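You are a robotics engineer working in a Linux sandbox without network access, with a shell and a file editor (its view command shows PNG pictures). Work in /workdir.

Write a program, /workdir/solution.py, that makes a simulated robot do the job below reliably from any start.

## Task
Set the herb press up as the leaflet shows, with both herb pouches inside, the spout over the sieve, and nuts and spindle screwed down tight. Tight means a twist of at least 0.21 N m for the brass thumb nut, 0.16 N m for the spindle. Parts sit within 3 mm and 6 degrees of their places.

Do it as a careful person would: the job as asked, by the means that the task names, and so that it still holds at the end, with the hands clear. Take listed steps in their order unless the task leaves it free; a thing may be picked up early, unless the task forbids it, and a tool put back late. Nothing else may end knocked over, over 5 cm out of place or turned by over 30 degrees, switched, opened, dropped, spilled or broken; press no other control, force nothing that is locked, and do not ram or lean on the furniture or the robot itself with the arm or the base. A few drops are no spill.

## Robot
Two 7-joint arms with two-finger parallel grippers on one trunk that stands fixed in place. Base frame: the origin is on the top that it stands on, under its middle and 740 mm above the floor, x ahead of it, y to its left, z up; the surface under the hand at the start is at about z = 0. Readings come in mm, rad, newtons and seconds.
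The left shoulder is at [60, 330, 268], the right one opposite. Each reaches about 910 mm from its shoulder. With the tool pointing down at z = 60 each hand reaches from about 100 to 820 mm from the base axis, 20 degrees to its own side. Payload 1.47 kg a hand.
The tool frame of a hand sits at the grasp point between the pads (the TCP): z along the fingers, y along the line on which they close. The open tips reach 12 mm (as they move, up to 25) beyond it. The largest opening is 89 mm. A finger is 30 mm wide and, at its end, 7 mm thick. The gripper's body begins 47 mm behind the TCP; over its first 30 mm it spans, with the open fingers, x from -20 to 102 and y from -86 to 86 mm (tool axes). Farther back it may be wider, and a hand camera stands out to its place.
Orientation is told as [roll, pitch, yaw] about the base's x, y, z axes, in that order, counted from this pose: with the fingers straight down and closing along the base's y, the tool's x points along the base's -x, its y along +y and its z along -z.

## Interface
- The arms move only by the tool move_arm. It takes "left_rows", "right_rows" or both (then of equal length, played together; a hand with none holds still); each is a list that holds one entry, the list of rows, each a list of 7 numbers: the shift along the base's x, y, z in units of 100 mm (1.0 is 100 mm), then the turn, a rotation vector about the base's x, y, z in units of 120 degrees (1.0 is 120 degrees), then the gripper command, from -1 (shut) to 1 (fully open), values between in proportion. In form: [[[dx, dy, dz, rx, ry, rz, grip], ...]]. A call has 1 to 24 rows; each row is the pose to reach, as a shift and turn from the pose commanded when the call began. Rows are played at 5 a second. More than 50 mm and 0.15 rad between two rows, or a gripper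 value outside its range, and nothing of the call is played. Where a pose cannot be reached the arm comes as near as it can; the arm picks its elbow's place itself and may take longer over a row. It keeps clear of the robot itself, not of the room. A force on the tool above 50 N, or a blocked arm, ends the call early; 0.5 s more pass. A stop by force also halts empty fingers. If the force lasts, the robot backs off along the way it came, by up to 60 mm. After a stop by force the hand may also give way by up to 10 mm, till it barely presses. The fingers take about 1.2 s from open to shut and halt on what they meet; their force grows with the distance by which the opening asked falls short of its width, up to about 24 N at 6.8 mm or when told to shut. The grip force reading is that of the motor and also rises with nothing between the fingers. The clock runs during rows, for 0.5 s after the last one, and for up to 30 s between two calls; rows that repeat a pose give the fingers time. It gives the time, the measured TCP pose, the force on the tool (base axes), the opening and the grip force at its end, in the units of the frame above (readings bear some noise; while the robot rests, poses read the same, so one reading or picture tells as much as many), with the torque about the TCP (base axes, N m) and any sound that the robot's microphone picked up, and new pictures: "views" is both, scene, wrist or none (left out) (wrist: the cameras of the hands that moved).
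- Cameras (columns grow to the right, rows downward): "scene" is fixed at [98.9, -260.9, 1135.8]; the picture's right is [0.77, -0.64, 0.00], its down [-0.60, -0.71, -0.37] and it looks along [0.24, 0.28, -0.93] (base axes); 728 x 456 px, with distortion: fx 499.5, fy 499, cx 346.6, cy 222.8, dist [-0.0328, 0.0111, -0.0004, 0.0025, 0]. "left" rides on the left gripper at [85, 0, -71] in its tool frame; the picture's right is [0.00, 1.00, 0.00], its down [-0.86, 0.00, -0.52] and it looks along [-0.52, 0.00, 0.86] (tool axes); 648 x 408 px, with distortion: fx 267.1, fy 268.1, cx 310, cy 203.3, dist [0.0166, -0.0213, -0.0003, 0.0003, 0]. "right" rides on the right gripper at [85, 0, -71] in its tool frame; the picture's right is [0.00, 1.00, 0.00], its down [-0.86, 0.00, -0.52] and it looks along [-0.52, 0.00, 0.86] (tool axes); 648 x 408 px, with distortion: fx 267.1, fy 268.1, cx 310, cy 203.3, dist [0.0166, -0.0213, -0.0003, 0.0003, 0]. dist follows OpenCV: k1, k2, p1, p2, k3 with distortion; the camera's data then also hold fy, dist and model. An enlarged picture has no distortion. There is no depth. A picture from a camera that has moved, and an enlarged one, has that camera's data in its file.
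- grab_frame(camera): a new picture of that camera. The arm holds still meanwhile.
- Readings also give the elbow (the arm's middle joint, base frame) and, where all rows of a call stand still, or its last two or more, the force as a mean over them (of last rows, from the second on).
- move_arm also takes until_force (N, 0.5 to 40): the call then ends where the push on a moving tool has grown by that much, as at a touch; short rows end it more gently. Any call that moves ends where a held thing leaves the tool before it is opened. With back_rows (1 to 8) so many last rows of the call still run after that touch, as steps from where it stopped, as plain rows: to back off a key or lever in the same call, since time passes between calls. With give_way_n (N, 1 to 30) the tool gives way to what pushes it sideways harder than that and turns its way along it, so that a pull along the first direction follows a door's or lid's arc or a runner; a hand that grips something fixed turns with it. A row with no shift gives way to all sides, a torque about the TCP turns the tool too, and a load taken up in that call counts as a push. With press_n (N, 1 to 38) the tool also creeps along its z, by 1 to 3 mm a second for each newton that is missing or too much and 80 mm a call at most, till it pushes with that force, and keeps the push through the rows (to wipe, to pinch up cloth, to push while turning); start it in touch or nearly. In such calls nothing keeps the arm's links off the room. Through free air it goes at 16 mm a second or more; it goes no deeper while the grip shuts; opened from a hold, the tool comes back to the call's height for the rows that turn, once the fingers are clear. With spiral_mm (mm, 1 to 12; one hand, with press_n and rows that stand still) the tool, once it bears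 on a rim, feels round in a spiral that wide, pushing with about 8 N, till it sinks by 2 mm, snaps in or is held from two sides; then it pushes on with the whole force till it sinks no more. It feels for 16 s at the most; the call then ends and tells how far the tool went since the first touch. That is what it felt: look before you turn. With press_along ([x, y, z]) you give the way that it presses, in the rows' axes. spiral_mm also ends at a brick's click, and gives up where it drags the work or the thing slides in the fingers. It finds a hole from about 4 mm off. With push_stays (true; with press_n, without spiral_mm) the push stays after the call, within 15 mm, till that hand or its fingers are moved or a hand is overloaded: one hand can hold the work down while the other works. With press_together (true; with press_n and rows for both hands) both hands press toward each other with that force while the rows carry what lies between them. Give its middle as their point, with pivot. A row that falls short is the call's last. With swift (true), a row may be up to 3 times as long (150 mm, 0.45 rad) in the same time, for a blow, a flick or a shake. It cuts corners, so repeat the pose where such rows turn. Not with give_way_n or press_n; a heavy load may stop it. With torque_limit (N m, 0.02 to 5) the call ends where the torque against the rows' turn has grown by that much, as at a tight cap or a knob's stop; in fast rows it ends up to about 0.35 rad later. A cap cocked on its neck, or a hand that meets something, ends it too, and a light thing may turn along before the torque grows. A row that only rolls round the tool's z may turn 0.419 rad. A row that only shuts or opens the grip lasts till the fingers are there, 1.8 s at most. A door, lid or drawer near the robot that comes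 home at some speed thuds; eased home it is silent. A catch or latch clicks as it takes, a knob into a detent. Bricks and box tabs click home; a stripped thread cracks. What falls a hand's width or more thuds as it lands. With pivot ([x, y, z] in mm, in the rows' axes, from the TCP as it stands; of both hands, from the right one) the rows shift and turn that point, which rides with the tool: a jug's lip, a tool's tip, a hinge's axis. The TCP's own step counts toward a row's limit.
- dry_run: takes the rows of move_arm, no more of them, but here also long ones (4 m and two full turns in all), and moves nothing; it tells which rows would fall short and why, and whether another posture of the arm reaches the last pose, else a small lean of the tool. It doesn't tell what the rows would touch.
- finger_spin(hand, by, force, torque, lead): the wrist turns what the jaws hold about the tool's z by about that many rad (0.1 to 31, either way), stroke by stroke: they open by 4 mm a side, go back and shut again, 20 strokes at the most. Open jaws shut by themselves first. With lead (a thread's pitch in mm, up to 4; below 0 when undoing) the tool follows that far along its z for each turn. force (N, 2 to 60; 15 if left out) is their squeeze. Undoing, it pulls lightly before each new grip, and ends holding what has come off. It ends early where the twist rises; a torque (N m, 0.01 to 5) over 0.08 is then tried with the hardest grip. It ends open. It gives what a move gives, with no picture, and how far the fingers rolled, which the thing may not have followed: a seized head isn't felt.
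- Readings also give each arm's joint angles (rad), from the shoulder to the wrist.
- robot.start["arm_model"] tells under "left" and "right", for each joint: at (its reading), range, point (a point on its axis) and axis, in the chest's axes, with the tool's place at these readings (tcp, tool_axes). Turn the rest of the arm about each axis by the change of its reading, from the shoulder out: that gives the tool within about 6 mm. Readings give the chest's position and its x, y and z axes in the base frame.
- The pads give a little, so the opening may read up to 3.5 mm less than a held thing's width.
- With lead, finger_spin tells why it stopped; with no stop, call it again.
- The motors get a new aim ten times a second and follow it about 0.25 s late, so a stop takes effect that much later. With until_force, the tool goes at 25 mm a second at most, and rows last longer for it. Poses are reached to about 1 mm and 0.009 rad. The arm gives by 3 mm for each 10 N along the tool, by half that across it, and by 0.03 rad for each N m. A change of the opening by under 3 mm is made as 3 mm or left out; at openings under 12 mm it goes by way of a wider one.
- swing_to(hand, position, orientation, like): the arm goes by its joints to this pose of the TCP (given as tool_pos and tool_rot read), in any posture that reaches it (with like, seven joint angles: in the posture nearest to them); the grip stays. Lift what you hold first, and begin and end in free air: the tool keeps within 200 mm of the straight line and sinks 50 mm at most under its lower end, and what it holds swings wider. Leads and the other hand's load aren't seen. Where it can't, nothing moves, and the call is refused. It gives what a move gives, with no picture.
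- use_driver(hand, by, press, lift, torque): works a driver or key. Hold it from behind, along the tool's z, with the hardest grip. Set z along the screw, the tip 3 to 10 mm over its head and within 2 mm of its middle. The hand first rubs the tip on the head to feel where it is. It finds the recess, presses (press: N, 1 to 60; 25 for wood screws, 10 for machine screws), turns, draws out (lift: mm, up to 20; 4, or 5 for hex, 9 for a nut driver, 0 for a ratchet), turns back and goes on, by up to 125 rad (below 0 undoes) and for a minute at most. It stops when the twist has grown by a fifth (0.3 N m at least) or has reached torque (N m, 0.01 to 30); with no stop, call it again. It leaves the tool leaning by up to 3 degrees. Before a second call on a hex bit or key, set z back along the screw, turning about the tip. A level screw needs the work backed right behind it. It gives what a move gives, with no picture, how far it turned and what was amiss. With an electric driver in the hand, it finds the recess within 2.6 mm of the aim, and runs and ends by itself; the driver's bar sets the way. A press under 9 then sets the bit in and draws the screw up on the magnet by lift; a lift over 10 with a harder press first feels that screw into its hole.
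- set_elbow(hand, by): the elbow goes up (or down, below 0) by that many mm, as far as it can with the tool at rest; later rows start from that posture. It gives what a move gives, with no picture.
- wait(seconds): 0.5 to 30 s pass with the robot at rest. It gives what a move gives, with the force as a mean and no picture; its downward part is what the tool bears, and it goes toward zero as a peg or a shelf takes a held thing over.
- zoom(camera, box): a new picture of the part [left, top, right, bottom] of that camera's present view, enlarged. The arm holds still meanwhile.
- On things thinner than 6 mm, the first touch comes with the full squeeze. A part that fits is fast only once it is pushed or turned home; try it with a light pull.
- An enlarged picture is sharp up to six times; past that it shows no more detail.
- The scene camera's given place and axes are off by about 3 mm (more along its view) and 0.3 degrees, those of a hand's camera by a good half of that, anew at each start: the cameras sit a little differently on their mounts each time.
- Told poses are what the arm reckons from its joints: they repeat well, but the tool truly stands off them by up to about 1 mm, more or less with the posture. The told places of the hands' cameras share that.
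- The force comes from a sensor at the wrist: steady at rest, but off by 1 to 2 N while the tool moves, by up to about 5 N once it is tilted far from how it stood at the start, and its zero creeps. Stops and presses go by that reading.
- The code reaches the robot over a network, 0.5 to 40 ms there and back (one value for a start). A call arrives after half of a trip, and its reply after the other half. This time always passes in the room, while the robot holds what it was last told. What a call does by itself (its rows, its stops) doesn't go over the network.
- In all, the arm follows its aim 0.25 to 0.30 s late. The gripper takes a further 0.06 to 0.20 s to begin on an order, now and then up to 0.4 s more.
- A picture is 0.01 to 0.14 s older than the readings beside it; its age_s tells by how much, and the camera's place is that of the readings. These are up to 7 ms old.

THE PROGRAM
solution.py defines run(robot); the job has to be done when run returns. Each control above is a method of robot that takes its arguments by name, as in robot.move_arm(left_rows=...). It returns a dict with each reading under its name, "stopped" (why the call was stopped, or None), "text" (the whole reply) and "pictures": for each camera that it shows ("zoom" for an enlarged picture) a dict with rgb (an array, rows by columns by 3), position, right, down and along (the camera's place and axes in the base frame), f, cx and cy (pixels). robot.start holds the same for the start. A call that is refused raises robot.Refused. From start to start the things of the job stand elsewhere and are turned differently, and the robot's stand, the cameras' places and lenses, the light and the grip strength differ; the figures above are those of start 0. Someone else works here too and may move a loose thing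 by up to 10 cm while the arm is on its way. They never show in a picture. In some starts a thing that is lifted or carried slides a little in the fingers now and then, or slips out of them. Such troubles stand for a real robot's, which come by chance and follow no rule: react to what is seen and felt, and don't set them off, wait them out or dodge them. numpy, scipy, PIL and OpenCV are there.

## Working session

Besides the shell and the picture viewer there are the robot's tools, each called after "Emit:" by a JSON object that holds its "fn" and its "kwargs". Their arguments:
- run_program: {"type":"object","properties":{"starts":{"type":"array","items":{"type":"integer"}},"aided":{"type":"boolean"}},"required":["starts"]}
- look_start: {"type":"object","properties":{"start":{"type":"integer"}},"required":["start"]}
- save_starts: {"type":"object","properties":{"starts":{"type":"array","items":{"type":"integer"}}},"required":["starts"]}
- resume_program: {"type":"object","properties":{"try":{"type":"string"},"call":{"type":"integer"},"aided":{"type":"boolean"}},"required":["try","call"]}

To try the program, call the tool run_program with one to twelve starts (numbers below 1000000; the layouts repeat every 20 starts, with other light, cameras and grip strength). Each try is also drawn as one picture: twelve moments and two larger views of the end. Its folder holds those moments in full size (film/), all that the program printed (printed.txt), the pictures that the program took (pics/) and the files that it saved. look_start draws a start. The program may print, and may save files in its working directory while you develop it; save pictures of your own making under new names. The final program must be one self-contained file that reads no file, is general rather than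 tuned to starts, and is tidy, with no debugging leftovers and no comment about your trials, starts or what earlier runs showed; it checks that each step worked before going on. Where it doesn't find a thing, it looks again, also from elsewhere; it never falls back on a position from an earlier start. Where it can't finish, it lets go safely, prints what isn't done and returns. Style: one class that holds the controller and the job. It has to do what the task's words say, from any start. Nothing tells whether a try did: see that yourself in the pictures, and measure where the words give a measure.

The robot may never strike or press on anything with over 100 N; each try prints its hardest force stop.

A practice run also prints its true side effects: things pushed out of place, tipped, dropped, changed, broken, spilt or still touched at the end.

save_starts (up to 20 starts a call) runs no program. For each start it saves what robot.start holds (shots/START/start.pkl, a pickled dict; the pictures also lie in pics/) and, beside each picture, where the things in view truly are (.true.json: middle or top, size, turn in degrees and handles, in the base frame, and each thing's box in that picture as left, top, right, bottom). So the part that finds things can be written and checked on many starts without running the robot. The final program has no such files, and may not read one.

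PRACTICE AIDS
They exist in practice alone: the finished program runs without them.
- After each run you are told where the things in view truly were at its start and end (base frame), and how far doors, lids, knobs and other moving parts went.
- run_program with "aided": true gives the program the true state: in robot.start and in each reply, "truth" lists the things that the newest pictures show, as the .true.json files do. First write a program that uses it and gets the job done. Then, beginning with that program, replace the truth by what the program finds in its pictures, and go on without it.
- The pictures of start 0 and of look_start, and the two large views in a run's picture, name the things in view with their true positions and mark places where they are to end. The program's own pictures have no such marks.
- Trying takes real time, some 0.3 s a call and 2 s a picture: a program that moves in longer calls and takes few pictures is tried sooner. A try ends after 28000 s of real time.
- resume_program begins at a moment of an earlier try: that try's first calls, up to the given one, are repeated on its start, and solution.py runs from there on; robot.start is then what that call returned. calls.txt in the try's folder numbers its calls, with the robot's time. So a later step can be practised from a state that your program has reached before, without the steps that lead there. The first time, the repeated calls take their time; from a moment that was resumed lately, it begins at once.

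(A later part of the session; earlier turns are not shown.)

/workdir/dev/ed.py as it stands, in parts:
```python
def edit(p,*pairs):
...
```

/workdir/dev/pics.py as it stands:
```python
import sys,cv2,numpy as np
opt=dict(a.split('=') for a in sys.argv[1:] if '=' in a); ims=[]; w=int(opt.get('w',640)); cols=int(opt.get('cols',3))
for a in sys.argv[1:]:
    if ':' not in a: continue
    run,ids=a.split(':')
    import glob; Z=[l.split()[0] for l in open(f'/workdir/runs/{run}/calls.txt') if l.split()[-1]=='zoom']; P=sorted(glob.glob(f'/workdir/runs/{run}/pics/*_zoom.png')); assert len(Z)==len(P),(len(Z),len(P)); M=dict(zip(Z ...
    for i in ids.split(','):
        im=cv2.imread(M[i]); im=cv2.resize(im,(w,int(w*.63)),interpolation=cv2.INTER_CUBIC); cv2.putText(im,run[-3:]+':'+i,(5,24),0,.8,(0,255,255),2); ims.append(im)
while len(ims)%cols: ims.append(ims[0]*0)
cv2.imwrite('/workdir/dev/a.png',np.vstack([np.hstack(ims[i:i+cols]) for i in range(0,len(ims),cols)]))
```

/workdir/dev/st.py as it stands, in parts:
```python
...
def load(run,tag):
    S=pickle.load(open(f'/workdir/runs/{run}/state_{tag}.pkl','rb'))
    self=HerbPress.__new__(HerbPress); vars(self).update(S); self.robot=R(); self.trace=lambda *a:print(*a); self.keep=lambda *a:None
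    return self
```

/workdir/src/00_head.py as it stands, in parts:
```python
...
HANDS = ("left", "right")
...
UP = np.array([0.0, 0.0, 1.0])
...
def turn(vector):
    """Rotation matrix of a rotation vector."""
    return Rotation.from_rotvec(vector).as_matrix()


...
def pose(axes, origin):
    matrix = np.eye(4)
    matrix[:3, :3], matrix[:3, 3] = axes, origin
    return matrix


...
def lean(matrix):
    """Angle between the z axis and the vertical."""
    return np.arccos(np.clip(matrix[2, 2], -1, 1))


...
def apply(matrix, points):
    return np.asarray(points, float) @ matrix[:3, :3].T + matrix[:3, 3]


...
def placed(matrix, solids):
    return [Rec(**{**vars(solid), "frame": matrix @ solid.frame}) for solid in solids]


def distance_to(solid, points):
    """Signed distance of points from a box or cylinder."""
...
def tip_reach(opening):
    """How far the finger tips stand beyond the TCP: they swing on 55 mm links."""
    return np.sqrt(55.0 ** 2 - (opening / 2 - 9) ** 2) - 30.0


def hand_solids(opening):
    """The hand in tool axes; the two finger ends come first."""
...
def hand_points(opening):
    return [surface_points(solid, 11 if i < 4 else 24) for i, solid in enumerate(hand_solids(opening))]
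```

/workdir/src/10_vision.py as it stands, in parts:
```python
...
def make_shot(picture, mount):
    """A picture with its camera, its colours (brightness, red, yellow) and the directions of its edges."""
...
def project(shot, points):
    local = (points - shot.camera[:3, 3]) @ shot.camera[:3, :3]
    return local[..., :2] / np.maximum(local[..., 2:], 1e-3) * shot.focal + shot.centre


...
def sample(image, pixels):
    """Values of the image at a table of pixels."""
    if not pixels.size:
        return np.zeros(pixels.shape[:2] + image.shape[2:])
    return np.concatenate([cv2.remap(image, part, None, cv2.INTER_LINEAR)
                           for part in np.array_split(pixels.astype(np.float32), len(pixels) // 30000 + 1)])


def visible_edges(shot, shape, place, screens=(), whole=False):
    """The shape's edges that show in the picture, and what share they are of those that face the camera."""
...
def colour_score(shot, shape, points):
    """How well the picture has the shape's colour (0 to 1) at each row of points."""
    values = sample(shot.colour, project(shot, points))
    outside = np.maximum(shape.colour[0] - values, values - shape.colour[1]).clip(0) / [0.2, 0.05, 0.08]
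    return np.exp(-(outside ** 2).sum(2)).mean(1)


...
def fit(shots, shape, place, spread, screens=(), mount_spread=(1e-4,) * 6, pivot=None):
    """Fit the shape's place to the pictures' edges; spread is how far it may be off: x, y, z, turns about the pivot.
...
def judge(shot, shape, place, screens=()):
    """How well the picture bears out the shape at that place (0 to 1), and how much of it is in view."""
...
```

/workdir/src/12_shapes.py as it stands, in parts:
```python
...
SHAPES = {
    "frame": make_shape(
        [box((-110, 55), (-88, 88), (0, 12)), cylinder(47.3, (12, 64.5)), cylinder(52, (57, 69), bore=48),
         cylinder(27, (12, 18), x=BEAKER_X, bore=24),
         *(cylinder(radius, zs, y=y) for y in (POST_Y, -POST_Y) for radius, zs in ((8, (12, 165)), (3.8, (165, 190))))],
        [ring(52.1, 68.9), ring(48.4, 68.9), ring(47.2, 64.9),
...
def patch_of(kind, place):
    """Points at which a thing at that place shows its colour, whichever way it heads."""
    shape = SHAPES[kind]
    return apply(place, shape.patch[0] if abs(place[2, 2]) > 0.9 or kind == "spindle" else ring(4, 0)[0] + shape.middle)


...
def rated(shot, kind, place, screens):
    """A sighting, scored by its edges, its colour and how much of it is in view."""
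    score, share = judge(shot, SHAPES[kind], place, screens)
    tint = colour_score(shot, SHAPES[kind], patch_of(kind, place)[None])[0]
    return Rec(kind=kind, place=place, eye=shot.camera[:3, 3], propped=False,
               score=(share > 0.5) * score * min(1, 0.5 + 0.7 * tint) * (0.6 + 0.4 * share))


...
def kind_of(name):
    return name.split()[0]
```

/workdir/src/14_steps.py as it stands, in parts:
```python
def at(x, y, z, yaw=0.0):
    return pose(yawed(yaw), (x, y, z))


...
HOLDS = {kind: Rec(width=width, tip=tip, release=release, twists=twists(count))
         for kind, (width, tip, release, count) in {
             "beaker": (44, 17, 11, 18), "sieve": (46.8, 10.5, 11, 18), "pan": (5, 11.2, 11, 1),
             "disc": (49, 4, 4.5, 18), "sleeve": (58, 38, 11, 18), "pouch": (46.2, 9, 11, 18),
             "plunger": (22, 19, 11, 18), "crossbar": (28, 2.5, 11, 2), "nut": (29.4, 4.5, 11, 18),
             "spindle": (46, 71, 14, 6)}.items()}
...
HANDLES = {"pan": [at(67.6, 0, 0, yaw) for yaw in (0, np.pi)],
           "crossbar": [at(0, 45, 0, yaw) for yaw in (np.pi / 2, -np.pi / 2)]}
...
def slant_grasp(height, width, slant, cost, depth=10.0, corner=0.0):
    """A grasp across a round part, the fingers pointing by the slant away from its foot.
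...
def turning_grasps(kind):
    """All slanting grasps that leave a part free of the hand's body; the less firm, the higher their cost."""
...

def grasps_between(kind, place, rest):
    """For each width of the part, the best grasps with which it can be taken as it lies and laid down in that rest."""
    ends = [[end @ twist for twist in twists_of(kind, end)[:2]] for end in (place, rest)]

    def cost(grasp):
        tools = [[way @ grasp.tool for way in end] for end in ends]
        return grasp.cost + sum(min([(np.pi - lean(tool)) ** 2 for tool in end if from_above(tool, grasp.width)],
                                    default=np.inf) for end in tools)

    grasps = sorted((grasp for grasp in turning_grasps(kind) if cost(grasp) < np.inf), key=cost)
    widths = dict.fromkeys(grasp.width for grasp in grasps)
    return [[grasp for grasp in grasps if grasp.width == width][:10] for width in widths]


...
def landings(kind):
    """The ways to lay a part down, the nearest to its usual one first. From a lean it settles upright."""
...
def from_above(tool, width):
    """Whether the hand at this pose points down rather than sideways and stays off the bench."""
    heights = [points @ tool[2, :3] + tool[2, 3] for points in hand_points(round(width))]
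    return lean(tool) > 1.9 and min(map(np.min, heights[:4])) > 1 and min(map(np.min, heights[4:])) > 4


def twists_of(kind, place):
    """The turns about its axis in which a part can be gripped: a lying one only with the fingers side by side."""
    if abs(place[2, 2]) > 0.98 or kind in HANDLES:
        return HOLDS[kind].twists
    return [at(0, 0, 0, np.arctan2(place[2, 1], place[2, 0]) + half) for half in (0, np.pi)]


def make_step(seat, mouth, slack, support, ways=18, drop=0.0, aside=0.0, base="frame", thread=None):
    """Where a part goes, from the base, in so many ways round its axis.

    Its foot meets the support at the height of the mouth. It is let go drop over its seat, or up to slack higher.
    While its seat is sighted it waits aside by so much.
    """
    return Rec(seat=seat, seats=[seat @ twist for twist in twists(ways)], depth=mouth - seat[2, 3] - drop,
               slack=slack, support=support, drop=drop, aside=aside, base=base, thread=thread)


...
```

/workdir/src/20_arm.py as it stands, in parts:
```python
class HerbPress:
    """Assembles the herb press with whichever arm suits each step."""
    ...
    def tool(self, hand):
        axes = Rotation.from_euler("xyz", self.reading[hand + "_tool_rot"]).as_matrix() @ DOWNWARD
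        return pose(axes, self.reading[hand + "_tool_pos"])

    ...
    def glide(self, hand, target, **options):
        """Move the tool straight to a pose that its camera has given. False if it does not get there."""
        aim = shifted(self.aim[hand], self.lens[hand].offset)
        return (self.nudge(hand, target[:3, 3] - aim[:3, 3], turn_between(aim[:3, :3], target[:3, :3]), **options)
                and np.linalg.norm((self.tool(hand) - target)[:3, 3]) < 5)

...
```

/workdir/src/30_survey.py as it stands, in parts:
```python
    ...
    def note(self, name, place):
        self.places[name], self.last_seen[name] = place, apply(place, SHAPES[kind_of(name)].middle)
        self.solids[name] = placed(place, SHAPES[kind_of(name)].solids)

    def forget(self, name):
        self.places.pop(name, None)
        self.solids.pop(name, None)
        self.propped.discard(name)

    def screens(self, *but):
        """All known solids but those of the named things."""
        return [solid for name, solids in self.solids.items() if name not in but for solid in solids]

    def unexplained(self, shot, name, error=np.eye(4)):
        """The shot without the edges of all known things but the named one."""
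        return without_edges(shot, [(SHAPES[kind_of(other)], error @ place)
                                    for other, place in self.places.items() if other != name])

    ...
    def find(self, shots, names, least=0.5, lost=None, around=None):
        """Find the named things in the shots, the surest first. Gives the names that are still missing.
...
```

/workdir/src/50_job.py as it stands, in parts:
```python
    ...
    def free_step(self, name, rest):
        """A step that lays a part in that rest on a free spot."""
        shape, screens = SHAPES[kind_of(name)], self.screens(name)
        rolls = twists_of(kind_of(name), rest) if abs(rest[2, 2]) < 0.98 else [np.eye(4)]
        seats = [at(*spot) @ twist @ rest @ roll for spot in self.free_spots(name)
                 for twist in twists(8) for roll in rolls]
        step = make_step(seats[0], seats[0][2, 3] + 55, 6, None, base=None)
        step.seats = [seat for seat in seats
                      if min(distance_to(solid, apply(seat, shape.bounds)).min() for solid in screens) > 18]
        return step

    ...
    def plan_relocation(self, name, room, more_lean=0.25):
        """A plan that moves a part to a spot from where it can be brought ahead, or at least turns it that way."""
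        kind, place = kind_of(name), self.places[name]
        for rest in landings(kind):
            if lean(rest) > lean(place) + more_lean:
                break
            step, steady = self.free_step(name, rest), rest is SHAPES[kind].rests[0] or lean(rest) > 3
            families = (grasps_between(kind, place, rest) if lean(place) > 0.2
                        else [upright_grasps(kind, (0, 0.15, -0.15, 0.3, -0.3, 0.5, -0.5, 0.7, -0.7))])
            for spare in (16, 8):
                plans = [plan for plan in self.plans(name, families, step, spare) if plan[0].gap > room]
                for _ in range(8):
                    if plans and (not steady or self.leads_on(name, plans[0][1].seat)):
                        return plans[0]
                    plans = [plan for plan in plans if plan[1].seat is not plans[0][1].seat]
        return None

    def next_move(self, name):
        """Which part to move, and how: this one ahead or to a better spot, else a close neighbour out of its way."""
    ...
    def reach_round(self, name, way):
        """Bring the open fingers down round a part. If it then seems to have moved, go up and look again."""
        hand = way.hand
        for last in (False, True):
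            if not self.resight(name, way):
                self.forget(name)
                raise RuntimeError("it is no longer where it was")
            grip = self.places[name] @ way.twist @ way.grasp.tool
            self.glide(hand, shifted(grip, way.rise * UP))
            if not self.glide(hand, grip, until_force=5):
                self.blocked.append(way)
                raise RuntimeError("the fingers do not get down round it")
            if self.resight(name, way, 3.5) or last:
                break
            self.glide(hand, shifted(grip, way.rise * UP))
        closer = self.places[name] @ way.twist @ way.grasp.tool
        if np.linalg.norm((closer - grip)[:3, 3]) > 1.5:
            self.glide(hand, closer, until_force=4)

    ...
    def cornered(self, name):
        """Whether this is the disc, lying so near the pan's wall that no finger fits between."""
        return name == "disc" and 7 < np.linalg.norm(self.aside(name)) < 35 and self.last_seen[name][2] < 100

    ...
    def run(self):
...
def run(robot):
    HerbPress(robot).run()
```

```bash
cd /workdir && grep -v "shot" runs/034_start79/log.txt | awk '$1>=205 && $1<=300' | cut -c1-260 | head -30; grep -E "zoom|wait" runs/034_start79/calls.txt | awk '$2>=205 && $2<=300' | tr '\n' ';'; echo; grep -v "shot" runs/034_start77/log.txt | awk '$1>=530 && $1<=1100' | cut -c1-260 | head -40; grep -E "zoom|wait" runs/034_start77/calls.txt | awk '$2>=530 && $2<=900' | tr '\n' ';' ; echo;  grep -v "shot" runs/034_start81/log.txt | awk '$1>=1215 && $1<=1700' | cut -c1-260 | head -40; grep -E "zoom|wait" runs/034_start81/calls.txt | awk '$2>=1215 && $2<=1600' | tr '\n' ';'
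```

```text
210 DROP disc [-14. -21.   1.] [(array([-13., -21.,  87.]), 32)]
210 ERROR disc test drop
214    let go 60.0 [ 0.3  0.5 -0.1]
215    frame [ 0.16  0.34 -0.29] 0.69
215    seated disc [ 1.15 -1.09  0.01] [0.01 0.04 0.  ] [0.12 0.09 0.38 0.  ]
217    frame [-0.09  0.23 -0.3 ] 0.78
217    seated disc [-1.98  1.    0.  ] [-0.03  0.03  0.  ] [0.   0.   0.42 0.  ]
219    frame [ 0.14 -0.29 -0.34] 0.83
219    seated disc [ 1.01 -0.73 -0.02] [ 0.    0.03 -0.  ] [0.06 0.   0.43 0.  ]
219    frame [-0.01 -0.   -0.36] 0.82
219    seated disc [-6.63 -5.72 12.66] [-0.45  0.11 -0.  ] [0.23 0.23 0.59 0.  ]
236    propped [(array([ 332., -128.,   85.]), 31, 0.83, True), (array([ 333., -128.,   87.]), 30, 0.73, True), (array([ 333., -130.,   88.]), 45, 0.65, True)]
236 found disc [ 332.42 -128.35   85.49] 31 0.83
236    marks 0.77
236 shove disc [ 332.42 -128.35   85.49] [13.38 19.27 -0.  ]
264   call move_arm stopped in row 13 (right hand): the force on the tool changed by as much as was asked; the commanded pose now lies on the row's line, as far along as the tool g
267    felt True [  0.78   0.15 -10.52]
272    slid [13.38 19.27 -0.  ] [ 13.78  18.95 -24.72] [-0.3  0.   0.3]
276    frame [-0.62  0.18 -0.33] 0.84
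276    seated disc [-2.42 -2.74 -0.02] [ 0.01 -0.04  0.  ] [0.15 0.16 0.43 0.  ]
278    frame [ 0.36  0.18 -0.08] 0.81
278    seated disc [-2.01 -2.48  0.  ] [-0.01 -0.08  0.  ] [0.21 0.2  0.43 0.  ]
279    frame [-0.12  0.09 -0.11] 0.81
279    seated disc [-2.65 -1.89  0.  ] [ 0.    0.03 -0.  ] [0.22 0.22 0.41 0.  ]
279    frame [-0.   -0.06 -0.03] 0.83
279    seated disc [-4.7  -6.32 -0.2 ] [ 0.55 -0.57 -0.  ] [0.33 0.25 0.48 0.  ]
293    propped [(array([ 334., -130.,   86.]), 31, 0.82, True), (array([ 335., -130.,   90.]), 29, 0.7, True), (array([ 334., -129.,   89.]), 32, 0.68, True)]
293 found disc [ 333.76 -129.58   85.84] 31 0.82
293    marks 0.67
293 shove disc [ 333.76 -129.58   85.84] [11.66 20.89 -0.  ]
136 210.2 s wait;139 211.8 s wait;143 215.3 s zoom;145 217.2 s zoom;147 218.6 s zoom;148 218.8 s zoom;151 223.8 s zoom;155 231.3 s zoom;158 235.7 s zoom;159 253.9 s zoom;168 275.7 s zoom;170 277.9 s zoom;172 279.1 s zoom;173 279.3 s zoom;176 285.7 s zoom;178 289.2 s zoom;181 293.4 s zoom;
532 DROP plunger [-29.   2.  24.] [(array([-58.,   0.,  98.]), 128)]
532 ERROR plunger test drop
535    let go 40.7 [0.  0.3 0.8]
537    frame [-0.29 -0.47 -0.01] 0.8
537    seated plunger [ 1.42 -2.51  0.02] [0.37 0.37 0.  ] [0.29 0.18 0.12 1.  ]
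538    frame [0.11 0.25 0.06] 0.78
538    seated plunger [-0.48 -0.63  0.01] [ 0.06  0.35 -0.  ] [0.37 0.32 0.04 1.  ]
539    frame [-0.31 -0.15 -0.02] 0.79
539    seated plunger [2.22 1.36 0.  ] [-0.05 -0.12  0.  ] [0.31 0.28 0.01 1.  ]
539    frame [0.05 0.12 0.14] 0.81
539    seated plunger [ 1.    3.35 11.8 ] [-0.31  0.47  0.  ] [0.61 0.14 0.02 1.  ]
552    propped [(array([ 259., -135.,   43.]), 108, 0.28, True), (array([ 308., -107.,  144.]), 119, 0.26, True), (array([275., -74.,  33.]), 122, 0.24, True)]
601 found crossbar [ 314.92 -382.71    7.93] 0 0.85
601 found nut 1 [ 436.39 -295.62   37.99] 0 0.84
601 found nut 2 [ 436.42 -345.44   37.99] 0 0.84
601 found spindle [ 440.9  -474.59   23.  ] 87 0.8
635    propped [(array([ 472., -269.,   18.]), 117, 0.33, False), (array([ 472., -270.,   18.]), 117, 0.33, False), (array([ 472., -271.,   18.]), 117, 0.31, False)]
676 found crossbar [ 314.78 -382.98    7.89] 0 0.88
676 found nut 1 [ 436.14 -345.84   38.  ] 0 0.85
676 found nut 2 [ 436.19 -295.61   38.  ] 0 0.84
676 found spindle [ 440.62 -474.87   23.  ] 87 0.8
676 found plunger [ 515.1  -242.38   18.01] 180 0.53
718    propped [(array([ 441., -268.,   18.]), 116, 0.41, False), (array([ 473., -307.,   24.]), 88, 0.38, True), (array([ 473., -336.,   25.]), 89, 0.36, True)]
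756    propped [(array([ 289., -110.,  104.]), 123, 0.44, True), (array([ 436., -263.,   18.]), 116, 0.27, False), (array([ 436., -263.,   18.]), 116, 0.26, False)]
756 found plunger [ 288.76 -109.74  104.01] 123 0.44
756 take plunger right 15 30 None [ 1.56 -0.57  0.    2.89 -1.15  1.34 -0.85] [ 1.09  0.35  0.    2.17 -1.62  0.87  2.41]
792    seen [ 300.97 -110.72  113.3 ] [-2.71  0.82 -0.62] 2.147 0.39
792 ERROR plunger it is no longer where it was
802    frame [-0.48 -0.5   0.13] 0.67
802    seated plunger [ 2.08 -2.36  0.01] [ 0.22 -0.19  0.  ] [0.31 0.2  0.   1.  ]
803    frame [ 0.25  0.29 -0.12] 0.58
803    seated plunger [0.67 1.72 0.01] [ 0.15  0.32 -0.  ] [0.34 0.23 0.   1.  ]
805    frame [ 0.27 -0.02  0.24] 0.67
805    seated plunger [ 3.54 -1.13 -0.01] [-0.44  0.14 -0.  ] [0.29 0.23 0.02 1.  ]
805    frame [-0.22 -0.13 -0.05] 0.66
805    seated plunger [-1.23  0.66 13.28] [-0.27 -0.01  0.  ] [0.69 0.14 0.   1.  ]
817    propped [(array([312., -99., 145.]), 151, 0.31, True), (array([ 265., -139.,   35.]), 122, 0.26, True), (array([321., -15.,  39.]), 91, 0.24, True)]
860 found crossbar [ 314.88 -382.68    7.93] 0 0.86
860 found nut 1 [ 436.27 -345.58   37.99] 0 0.85
860 found nut 2 [ 436.25 -295.28   37.99] 0 0.84
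340 531.6 s wait;343 533.2 s wait;347 536.8 s zoom;349 538.1 s zoom;351 539.4 s zoom;352 539.7 s zoom;354 542.8 s zoom;357 547.6 s zoom;360 551.9 s zoom;364 589.5 s zoom;365 589.5 s zoom;369 597.8 s zoom;370 597.9 s zoom;372 599.2 s zoom;373 599.3 s zoom;375 600.6 s zoom;376 600.7 s zoom;378 625.6 s zoom;381 630.1 s zoom;384 634.9 s zoom;388 671.3 s zoom;389 671.4 s zoom;391 672.8 s zoom;392 672.8 s zoom;394 674.3 s zoom;395 674.4 s zoom;397 675.7 s zoom;398 675.7 s zoom;401 706.3 s zoom;404 710.9 s zoom;408 718.5 s zoom;411 745.0 s zoom;414 749.2 s zoom;417 755.6 s zoom;418 784.6 s zoom;423 791.9 s zoom;430 801.9 s zoom;432 803.3 s zoom;434 804.7 s zoom;435 804.9 s zoom;437 806.6 s zoom;442 812.6 s zoom;445 817.4 s zoom;449 855.2 s zoom;450 855.3 s zoom;452 857.0 s zoom;453 857.0 s zoom;455 858.3 s zoom;456 858.4 s zoom;458 859.7 s zoom;459 859.8 s zoom;462 889.7 s zoom;466 894.8 s zoom;
1219 DROP spindle ('way', array([119.,  67., 290.])) [(array([ 228., -145.,   19.]), 76)]
1219 ERROR spindle test drop
1223    let go 73.4 [-1.1  0.7 -0.4]
1236    propped [(array([374.,  56.,  90.]), 2, 0.37, True), (array([371.,  63.,  82.]), 29, 0.35, True), (array([373.,  59.,  87.]), 15, 0.32, True)]
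1308    propped [(array([380.,  62.,  89.]), 14, 0.37, True), (array([370.,  62.,  82.]), 29, 0.32, True), (array([395.,  78., 106.]), 91, 0.29, True)]
1384    propped [(array([388.,  74., 127.]), 44, 0.32, True), (array([385.,  42.,  81.]), 30, 0.32, True), (array([382.,  40.,  88.]), 1, 0.3, True)]
1424 found spindle [668.99 -40.36  23.01] 90 0.44
1457    propped [(array([585., -47., 123.]), 150, 0.42, True), (array([600., -26., 152.]), 31, 0.38, True), (array([675., -44.,  43.]), 60, 0.37, True)]
1457 found spindle [584.87 -46.65 123.06] 150 0.42
1457 ERROR spindle no arm can take it
1505    propped [(array([680., -36.,  23.]), 92, 0.33, False), (array([626., -38., 179.]), 30, 0.28, True), (array([681., -14.,  24.]), 77, 0.28, False)]
1568    propped [(array([682.,  -4.,  23.]), 91, 0.29, False), (array([664., -40.,  24.]), 77, 0.29, False), (array([672., -21.,  24.]), 77, 0.28, False)]
1644    propped [(array([657., -94., 138.]), 73, 0.36, True), (array([681.,  -8.,  23.]), 91, 0.32, False), (array([663., -77., 138.]), 90, 0.32, True)]
1687 ERROR spindle the spindle was not found
665 1219.0 s wait;668 1220.5 s wait;672 1224.4 s zoom;676 1232.7 s zoom;678 1236.2 s zoom;681 1270.5 s zoom;682 1270.6 s zoom;684 1274.0 s zoom;685 1274.0 s zoom;687 1275.3 s zoom;688 1275.4 s zoom;690 1276.8 s zoom;691 1276.9 s zoom;694 1297.7 s zoom;696 1301.2 s zoom;700 1308.5 s zoom;702 1339.7 s zoom;703 1339.7 s zoom;705 1341.5 s zoom;706 1341.6 s zoom;708 1343.1 s zoom;709 1343.2 s zoom;713 1351.5 s zoom;714 1351.6 s zoom;717 1373.7 s zoom;719 1377.1 s zoom;724 1384.4 s zoom;727 1418.0 s zoom;728 1418.1 s zoom;730 1420.8 s zoom;731 1420.9 s zoom;733 1422.2 s zoom;734 1422.3 s zoom;736 1423.6 s zoom;737 1423.7 s zoom;741 1446.7 s zoom;746 1455.6 s zoom;748 1456.7 s zoom;749 1486.8 s zoom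;751 1489.7 s zoom;754 1495.4 s zoom;759 1504.7 s zoom;762 1538.2 s zoom;763 1538.2 s zoom;765 1539.6 s zoom;766 1539.7 s zoom;768 1541.0 s zoom;769 1541.1 s zoom;771 1542.4 s zoom;772 1542.4 s zoom;775 1559.3 s zoom;779 1565.0 s zoom;781 1568.2 s zoom;
```

```bash
cd /workdir && python dev/pics.py 034_start79:151,158,159 034_start77:354,357,360 034_start81:681,682,684,685,687,688 cols=3 w=620
```

```text
(no output)
```

View /workdir/dev/a.png

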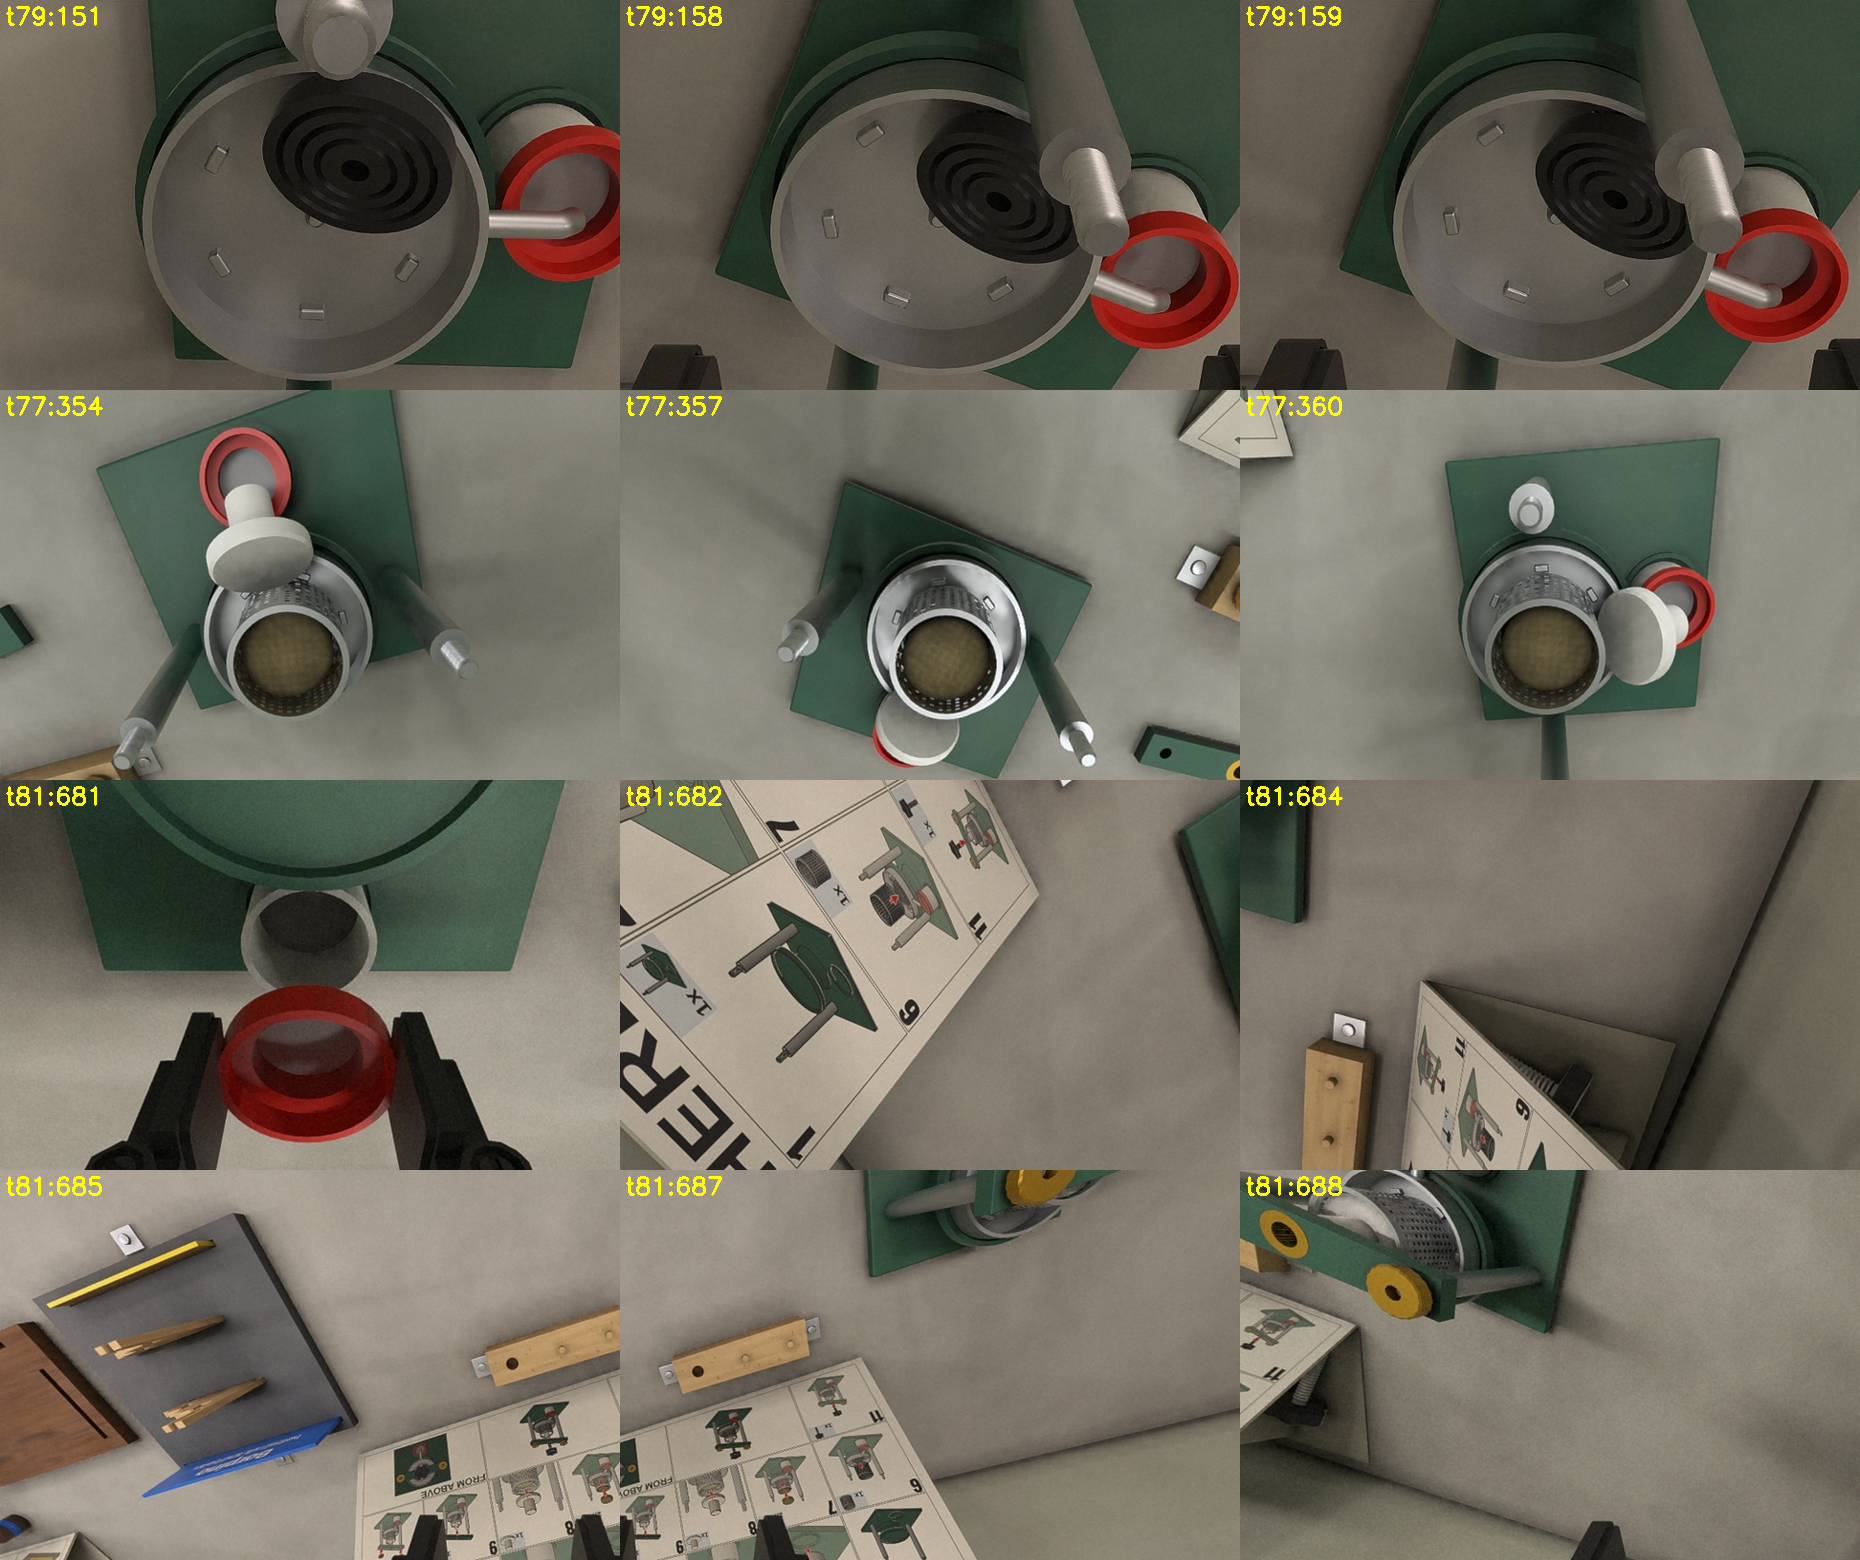

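```bash
cd /workdir && cat > /tmp/e1.py <<'EOF'
exec(open('/workdir/dev/ed.py').read())
edit('src/14_steps.py',
(('    """The turns about its axis in which a part can be gripped','\n\n\ndef make_step'),
'''    """The turns about its axis in which a part can be gripped.

    A lying one is gripped with the fingers side by side, a leaning one also with one finger somewhat higher.
    """
    if abs(place[2, 2]) > 0.98 or kind in HANDLES:
        return HOLDS[kind].twists
    return [at(0, 0, 0, np.arctan2(place[2, 1], place[2, 0]) + skew + half)
            for skew in ((0, 0.5, -0.5, 0.8, -0.8) if abs(place[2, 2]) > 0.7 else (0,)) for half in (0, np.pi)]'''))
edit('src/50_job.py',
("rolls = twists_of(kind_of(name), rest) if abs","rolls = twists_of(kind_of(name), rest)[:2] if abs"))
EOF
python /tmp/e1.py; cat > dev/dl1.py <<'EOF'
import sys,pickle,re,time,numpy as np
import subprocess; subprocess.run('cat /workdir/src/*.py > /tmp/cur.py',shell=True); sys.path.insert(0,'/tmp')
from cur import *
import cur
np.set_printoptions(precision=2,suppress=True,linewidth=200)
HerbPress.trace=lambda s,*a:None
for s,(d,tilt) in {79:((-13,-21,87),32),80:((22,10,87),32),82:((15,-19,87),33),84:((24,3,87),33),85:((-18,17,87),33)}.items():
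    S=pickle.load(open(f'/workdir/runs/034_start{s}/state_disc.pkl','rb'))
    self=HerbPress.__new__(HerbPress); vars(self).update(S)
    for n,P in list(self.places.items()): self.note(n,P)
    d=np.array(d,float); u=d*[1,1,0]/np.hypot(*d[:2]); R=turn(np.cross(u,UP)*np.radians(tilt))
    self.note('disc',pose(R,self.places['frame'][:3,3]+d-R@(4.5*UP))); self.propped={'disc'}
    t=time.time(); m=self.next_move('disc')
    if not m: print(s,'none',time.time()-t); continue
    _,take,put=m; T=take.route[-1]; g=take.grasp.tool
    tip=apply(g,[0,0,tip_reach(49)])
    print(s,take.hand,'gap',round(take.gap,1),'spare',take.spare,'base',put.step.base,'seat lean',round(lean(put.seat),2),'tool z',T[:3,2],'y',T[:3,1],'tip in disc',tip,'slant',round(np.degrees(np.pi-lean(g))),round(time.time()-t,1))
EOF
python dev/dl1.py
```

```text
79 none 9.756877422332764
80 none 12.023754119873047
82 none 8.585891246795654
84 none 9.293453216552734
85 none 8.52208137512207
```

```bash
cd /workdir && cat > dev/dl2.py <<'EOF'
import sys,pickle,re,time,numpy as np
import subprocess; subprocess.run('cat /workdir/src/*.py > /tmp/cur.py',shell=True); sys.path.insert(0,'/tmp')
from cur import *
np.set_printoptions(precision=2,suppress=True,linewidth=200)
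HerbPress.trace=lambda s,*a:None
for s,(d,tilt) in {79:((-13,-21,87),32),84:((24,3,87),33),85:((-18,17,87),33),1:((0,25,87),33)}.items():
    S=pickle.load(open(f'/workdir/runs/034_start{s if s>9 else 79}/state_disc.pkl','rb'))
    self=HerbPress.__new__(HerbPress); vars(self).update(S)
    for n,P in list(self.places.items()): self.note(n,P)
    d=np.array(d,float); u=d*[1,1,0]/np.hypot(*d[:2]); R=turn(np.cross(u,UP)*np.radians(tilt))
    P=pose(R,self.places['frame'][:3,3]+d-R@(4.5*UP)); sol=self.solids['frame']+self.solids['pan']+self.solids['sieve']
    res=[]
    a0=np.arctan2(P[2,1],P[2,0])
    for skew in (0,.3,.5,.65,.8,1,-.3,-.5,-.65,-.8,-1):
      for half in (0,np.pi):
        for slant in np.radians(np.arange(-50,51,10)):
          for h,(depth,corner) in itertools.product((4.5,7),((3,0),(5,0),(5,7),(5,-7),(8,7),(8,-7),(5,10),(5,-10))):
            g=slant_grasp(h,49,slant,0,depth,corner); T=P@at(0,0,0,a0+skew+half)@g.tool
            if lean(T)<2.4: continue
            pts=apply(T,np.vstack(hand_points(57)))
            gap=min(distance_to(x,pts).min() for x in sol)
            res.append((round(gap,1),skew,round(half),round(np.degrees(slant)),h,depth,corner))
    res.sort(reverse=True); print(s); print(res[:12]); print([r for r in res if (r[5],abs(r[6])) in ((8,7),(5,10))][:8]); print([r for r in res if r[1]==0][:3])
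EOF
time python dev/dl2.py
```

```text
79
[(np.float64(3.9), 0.65, 3, -30, 7, 5, 10), (np.float64(3.9), 0.65, 0, 30, 7, 5, -10), (np.float64(3.6), 0.8, 3, -30, 7, 5, 10), (np.float64(3.6), 0.8, 0, 30, 7, 5, -10), (np.float64(3.1), 0.65, 3, -40, 7, 5, 10), (np.float64(2.9), -0.65, 3, -40, 7, 5, 10), (np.float64(2.9), -0.65, 0, 40, 7, 5, -10), (np.float64(2.8), 0.8, 3, -20, 7, 5, 7), (np.float64(2.6), 0.8, 3, -20, 7, 5, 10), (np.float64(2.6), 0.65, 3, -20, 7, 5, 7), (np.float64(2.3), 0.65, 3, -30, 4.5, 5, 10), (np.float64(2.3), 0.65, 0, 30, 4.5, 5, -10)]
[(np.float64(3.9), 0.65, 3, -30, 7, 5, 10), (np.float64(3.9), 0.65, 0, 30, 7, 5, -10), (np.float64(3.6), 0.8, 3, -30, 7, 5, 10), (np.float64(3.6), 0.8, 0, 30, 7, 5, -10), (np.float64(3.1), 0.65, 3, -40, 7, 5, 10), (np.float64(2.9), -0.65, 3, -40, 7, 5, 10), (np.float64(2.9), -0.65, 0, 40, 7, 5, -10), (np.float64(2.6), 0.8, 3, -20, 7, 5, 10)]
[(np.float64(1.0), 0, 3, -40, 7, 5, 7), (np.float64(1.0), 0, 0, 40, 7, 5, -7), (np.float64(0.9), 0, 3, -20, 4.5, 5, 10)]
84
[(np.float64(2.6), 0.65, 3, -20, 7, 5, 7), (np.float64(2.6), 0.65, 0, 20, 7, 5, -7), (np.float64(2.2), 0.65, 3, -20, 7, 5, 10), (np.float64(2.2), 0.65, 0, 20, 7, 5, -10), (np.float64(2.1), 0.65, 3, -30, 7, 5, 7), (np.float64(2.1), 0.65, 0, 30, 7, 5, -7), (np.float64(1.9), 1, 3, -20, 7, 3, 0), (np.float64(1.6), 0.8, 3, -10, 7, 3, 0), (np.float64(1.6), 0.8, 3, -20, 7, 5, 7), (np.float64(1.6), 0.8, 0, 10, 7, 3, 0), (np.float64(1.6), -0.8, 3, -10, 7, 3, 0), (np.float64(1.6), -0.8, 3, -20, 7, 5, 7)]
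[(np.float64(2.2), 0.65, 3, -20, 7, 5, 10), (np.float64(2.2), 0.65, 0, 20, 7, 5, -10), (np.float64(1.4), 0.8, 3, -20, 7, 5, 10), (np.float64(1.4), 0.8, 0, 20, 7, 5, -10), (np.float64(1.4), 0.5, 3, -20, 7, 5, 10), (np.float64(1.4), 0.5, 0, 20, 7, 5, -10), (np.float64(1.3), -0.8, 3, -20, 7, 5, 10), (np.float64(1.3), -0.8, 0, 20, 7, 5, -10)]
[(np.float64(0.8), 0, 3, -30, 7, 5, 7), (np.float64(0.8), 0, 0, 30, 7, 5, -7), (np.float64(0.7), 0, 3, -10, 7, 5, 7)]
85
[(np.float64(3.7), -0.65, 0, 30, 7, 5, -10), (np.float64(3.1), -0.8, 3, -30, 7, 5, 10), (np.float64(2.6), -0.65, 3, -20, 7, 5, 10), (np.float64(2.6), -0.65, 0, 20, 7, 5, -10), (np.float64(2.4), -0.65, 3, -20, 7, 5, 7), (np.float64(2.4), -0.65, 0, 20, 7, 5, -7), (np.float64(2.1), -0.65, 3, -30, 7, 5, 10), (np.float64(2.0), -0.8, 0, 30, 7, 5, -10), (np.float64(1.9), -0.8, 3, -20, 7, 5, 7), (np.float64(1.8), -0.65, 0, 30, 7, 5, -7), (np.float64(1.8), -0.65, 0, 30, 4.5, 5, -10), (np.float64(1.7), -0.8, 3, -20, 7, 5, 10)]
[(np.float64(3.7), -0.65, 0, 30, 7, 5, -10), (np.float64(3.1), -0.8, 3, -30, 7, 5, 10), (np.float64(2.6), -0.65, 3, -20, 7, 5, 10), (np.float64(2.6), -0.65, 0, 20, 7, 5, -10), (np.float64(2.1), -0.65, 3, -30, 7, 5, 10), (np.float64(2.0), -0.8, 0, 30, 7, 5, -10), (np.float64(1.8), -0.65, 0, 30, 4.5, 5, -10), (np.float64(1.7), -0.8, 3, -20, 7, 5, 10)]
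[(np.float64(0.5), 0, 3, -20, 4.5, 5, 10), (np.float64(0.5), 0, 3, -20, 4.5, 5, 0), (np.float64(0.5), 0, 3, -30, 7, 5, 7)]
1
[(np.float64(4.1), -0.65, 3, -30, 7, 5, 10), (np.float64(3.8), 0.65, 3, -30, 7, 5, 10), (np.float64(3.2), 0.8, 3, -30, 7, 5, 10), (np.float64(3.2), -0.8, 3, -30, 7, 5, 10), (np.float64(2.9), -0.65, 0, 20, 7, 5, -7), (np.float64(2.8), -0.65, 3, -20, 7, 5, 10), (np.float64(2.8), -0.65, 0, 20, 7, 5, -10), (np.float64(2.7), 0.65, 3, -20, 7, 5, 10), (np.float64(2.7), 0.65, 0, 20, 7, 5, -10), (np.float64(2.6), 0.65, 3, -40, 7, 5, 10), (np.float64(2.6), 0.65, 0, 40, 7, 5, -10), (np.float64(2.6), 0.65, 0, 20, 7, 5, -7)]
[(np.float64(4.1), -0.65, 3, -30, 7, 5, 10), (np.float64(3.8), 0.65, 3, -30, 7, 5, 10), (np.float64(3.2), 0.8, 3, -30, 7, 5, 10), (np.float64(3.2), -0.8, 3, -30, 7, 5, 10), (np.float64(2.8), -0.65, 3, -20, 7, 5, 10), (np.float64(2.8), -0.65, 0, 20, 7, 5, -10), (np.float64(2.7), 0.65, 3, -20, 7, 5, 10), (np.float64(2.7), 0.65, 0, 20, 7, 5, -10)]
[(np.float64(0.9), 0, 3, -40, 7, 5, 7), (np.float64(0.7), 0, 3, -30, 7, 5, 7), (np.float64(0.6), 0, 3, -20, 4.5, 5, 0)]
real	0m4.039s
user	0m4.181s
sys	0m0.048s
```

```bash
cd /workdir && cat > /tmp/e2.py <<'EOF'
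exec(open('/workdir/dev/ed.py').read())
edit('src/14_steps.py',
("for skew in ((0, 0.5, -0.5, 0.8, -0.8) if","for skew in ((0, 0.65, -0.65) if"),
(('def grasps_between(kind, place, rest):','    ends = '),
'''def roomy_grasps(kind, place, solids):
    """The slanting grasps for which the open fingers find room beside a part that lies among the solids."""
    def fits(tool, width):
        points = apply(tool, np.vstack(hand_points(round(width + 8))))
        return from_above(tool, width) and all(distance_to(solid, points).min() > 2 for solid in solids)

    return [grasp for grasp in turning_grasps(kind)
            if any(fits(place @ twist @ grasp.tool, grasp.width) for twist in twists_of(kind, place))]


def grasps_between(kind, grasps, place, rest):
    """For each width of the part, the best of the grasps with which it can be taken and laid down in that rest."""
'''),
("grasps = sorted((grasp for grasp in turning_grasps(kind) if cost","grasps = sorted((grasp for grasp in grasps if cost"))
edit('src/50_job.py',
("""        kind, place = kind_of(name), self.places[name]
        for rest in landings(kind):""","""        kind, place = kind_of(name), self.places[name]
        near = [solid for solid in self.screens(name) if distance_to(solid, self.last_seen[name]) < 60]
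        grasps = roomy_grasps(kind, place, near) if lean(place) > 0.2 else []
        for rest in landings(kind):"""),
("grasps_between(kind, place, rest)","grasps_between(kind, grasps, place, rest)"),
('''        """Whether this is the disc, lying so near the pan's wall that no finger fits between."""
        return name == "disc" and 7 <''','''        """Whether this is the disc, lying flat so near the pan's wall that no finger fits between."""
        flat = abs(self.places[name][2, 2]) > 0.95
        return name == "disc" and flat and 7 <'''),
("            if not self.glide(hand, grip, until_force=5):\n                self.blocked","            if not self.glide(hand, grip, until_force=5) and (self.tool(hand) - grip)[2, 3] > 2:\n                self.blocked"))
EOF
python /tmp/e2.py; python dev/dl1.py; ls runs/034_start77/pics | head -3; ls runs/034_start77/pics | wc -l; cat $(ls runs/034_start77/pics/*zoom.json | head -1) | head -c 900
```

```text
79 right gap 3.9 spare 8 base None seat lean 0.3 tool z [-0.32  0.06 -0.95] y [ 0.95  0.02 -0.32] tip in disc [-11.16   0.     7.67] slant 30 10.1
80 right gap 4.3 spare 8 base None seat lean 0.3 tool z [ 0.24 -0.23 -0.95] y [ 0.8  -0.51  0.32] tip in disc [11.16  0.    7.67] slant 30 11.4
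82 right gap 3.9 spare 8 base None seat lean 0.3 tool z [ 0.32  0.08 -0.94] y [0.94 0.09 0.33] tip in disc [-11.16   0.     7.67] slant 30 7.6
84 left gap 2.2 spare 8 base None seat lean 0.3 tool z [ 0.31 -0.17 -0.94] y [-0.6   0.73 -0.33] tip in disc [-11.11   0.     5.72] slant 20 6.6
85 left gap 3.7 spare 8 base None seat lean 0.3 tool z [-0.31 -0.13 -0.94] y [-0.92 -0.23  0.33] tip in disc [-11.16   0.     7.67] slant 30 6.5
000_left.json
000_left.png
000_right.json
576
{"position": [276.1, -217.5, 450.3], "right": [0.1462, 0.9893, -0.0011], "down": [0.8461, -0.1245, 0.5183], "along": [0.5126, -0.0767, -0.8552], "f": 397.5, "cx": 527.6, "cy": 322.9, "age_s": 0.036}
```

```bash
cd /workdir && cat > dev/pl1.py <<'EOF'
import sys,pickle,re,time,glob,json,numpy as np
import subprocess; subprocess.run('cat /workdir/src/*.py > /tmp/cur.py',shell=True); sys.path.insert(0,'/tmp')
from cur import *
np.set_printoptions(precision=2,suppress=True,linewidth=200)
HerbPress.trace=lambda s,*a:print(*a)
run='/workdir/runs/034_start77'
S=pickle.load(open(f'{run}/state_plunger.pkl','rb')); self=HerbPress.__new__(HerbPress); vars(self).update(S)
for n,P in list(self.places.items()): self.note(n,P)
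self.forget('plunger')
Z=[l.split()[0] for l in open(f'{run}/calls.txt') if l.split()[-1]=='zoom']; P=sorted(glob.glob(f'{run}/pics/*_zoom.png')); M=dict(zip(Z,P))
def shot(i,hand):
    pic=json.load(open(M[str(i)][:-3]+'json')); pic['rgb']=cv2.imread(M[str(i)])[...,::-1]
    s=make_shot(pic,self.mount[hand]); s.hand=hand; s.tool=s.told@np.linalg.inv(self.lens[hand].seat); s.screens=placed(s.tool,hand_solids(70)[:-2]); s.wiped=self.unexplained(s,'plunger'); s.rgb=pic['rgb']; return s
def best_hand(i):
    sh=[shot(i,h) for h in HANDS]
    return max(sh,key=lambda s: judge(s,SHAPES['frame'],self.places['frame'],self.screens('frame'))[0])
shape=SHAPES['plunger']; screens=self.screens(); ims=[]
for ids in ((354,357,360),(411,414,417),(437,442,445)):
    shots=[best_hand(i) for i in ids]
    R=turn([0,-np.radians(128),0]); G=pose(R,self.places['frame'][:3,3]+[-57,0,102]-R@shape.middle)
    for _ in range(2): G=fit(shots,shape,G,(3,3,3,.1,.1,.1),screens)
    print(ids,apply(G,shape.middle)-self.places['frame'][:3,3],np.degrees(lean(G)))
    for s in shots:
        pts=patch_of('plunger',G); v=sample(s.colour,project(s,pts[None]))[0]
        print('  judge',np.round(judge(s,shape,G,screens),2),'wiped',np.round(judge(s.wiped,shape,G,screens)[0],2),'tint',colour_score(s,shape,pts[None]).round(2),np.median(v,0),'rated',round(rated(s,'plunger',G,screens).score,2))
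        im=np.ascontiguousarray(s.rgb[...,::-1]); e=apply(G,visible_edges(s,shape,G,screens)[0][0])
        for p in project(s,e): cv2.circle(im,np.round(p).astype(int),1,(0,0,255),-1)
        c=np.round(project(s,apply(G,shape.middle))).astype(int); im=cv2.copyMakeBorder(im,110,110,110,110,0); ims.append(cv2.resize(im[c[1]:c[1]+220,c[0]:c[0]+220],(440,440)))
    if len(sys.argv)>1:
        t=time.time(); self.find(shots,['plunger'],.52,'plunger',(self.places['frame'][:3,3]+[-29,2,0])); self.forget('plunger'); print(time.time()-t)
cv2.imwrite('/workdir/dev/a.png',np.vstack([np.hstack(ims[i:i+3]) for i in range(0,len(ims),3)]))
EOF
python dev/pl1.py
```

```text
(354, 357, 360) [-58.03  -0.04  97.57] 127.46295201307603
  judge [0.6 1. ] wiped 0.43 tint [1.] [ 0.45 -0.01 -0.03] rated 0.6
  judge [0.73 0.77] wiped 0.47 tint [1.] [ 0.03 -0.01 -0.01] rated 0.66
  judge [0.65 1.  ] wiped 0.54 tint [1.] [ 0.04 -0.01 -0.01] rated 0.65
(411, 414, 417) [-57.73  -0.18  96.73] 128.3274172622775
  judge [0.72 0.77] wiped 0.59 tint [1.] [ 0.02 -0.01 -0.01] rated 0.65
  judge [0.68 1.  ] wiped 0.53 tint [1.] [ 0.15 -0.01 -0.02] rated 0.68
  judge [0.68 1.  ] wiped 0.57 tint [1.] [ 0.01 -0.01 -0.  ] rated 0.68
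(437, 442, 445) [-57.9   -0.32  97.23] 127.60192843888643
  judge [0.65 1.  ] wiped 0.48 tint [1.] [ 0.49 -0.01 -0.04] rated 0.65
  judge [0.71 0.86] wiped 0.58 tint [1.] [ 0.02 -0.01 -0.01] rated 0.67
  judge [0.64 1.  ] wiped 0.51 tint [1.] [ 0.06 -0.01 -0.01] rated 0.64
```

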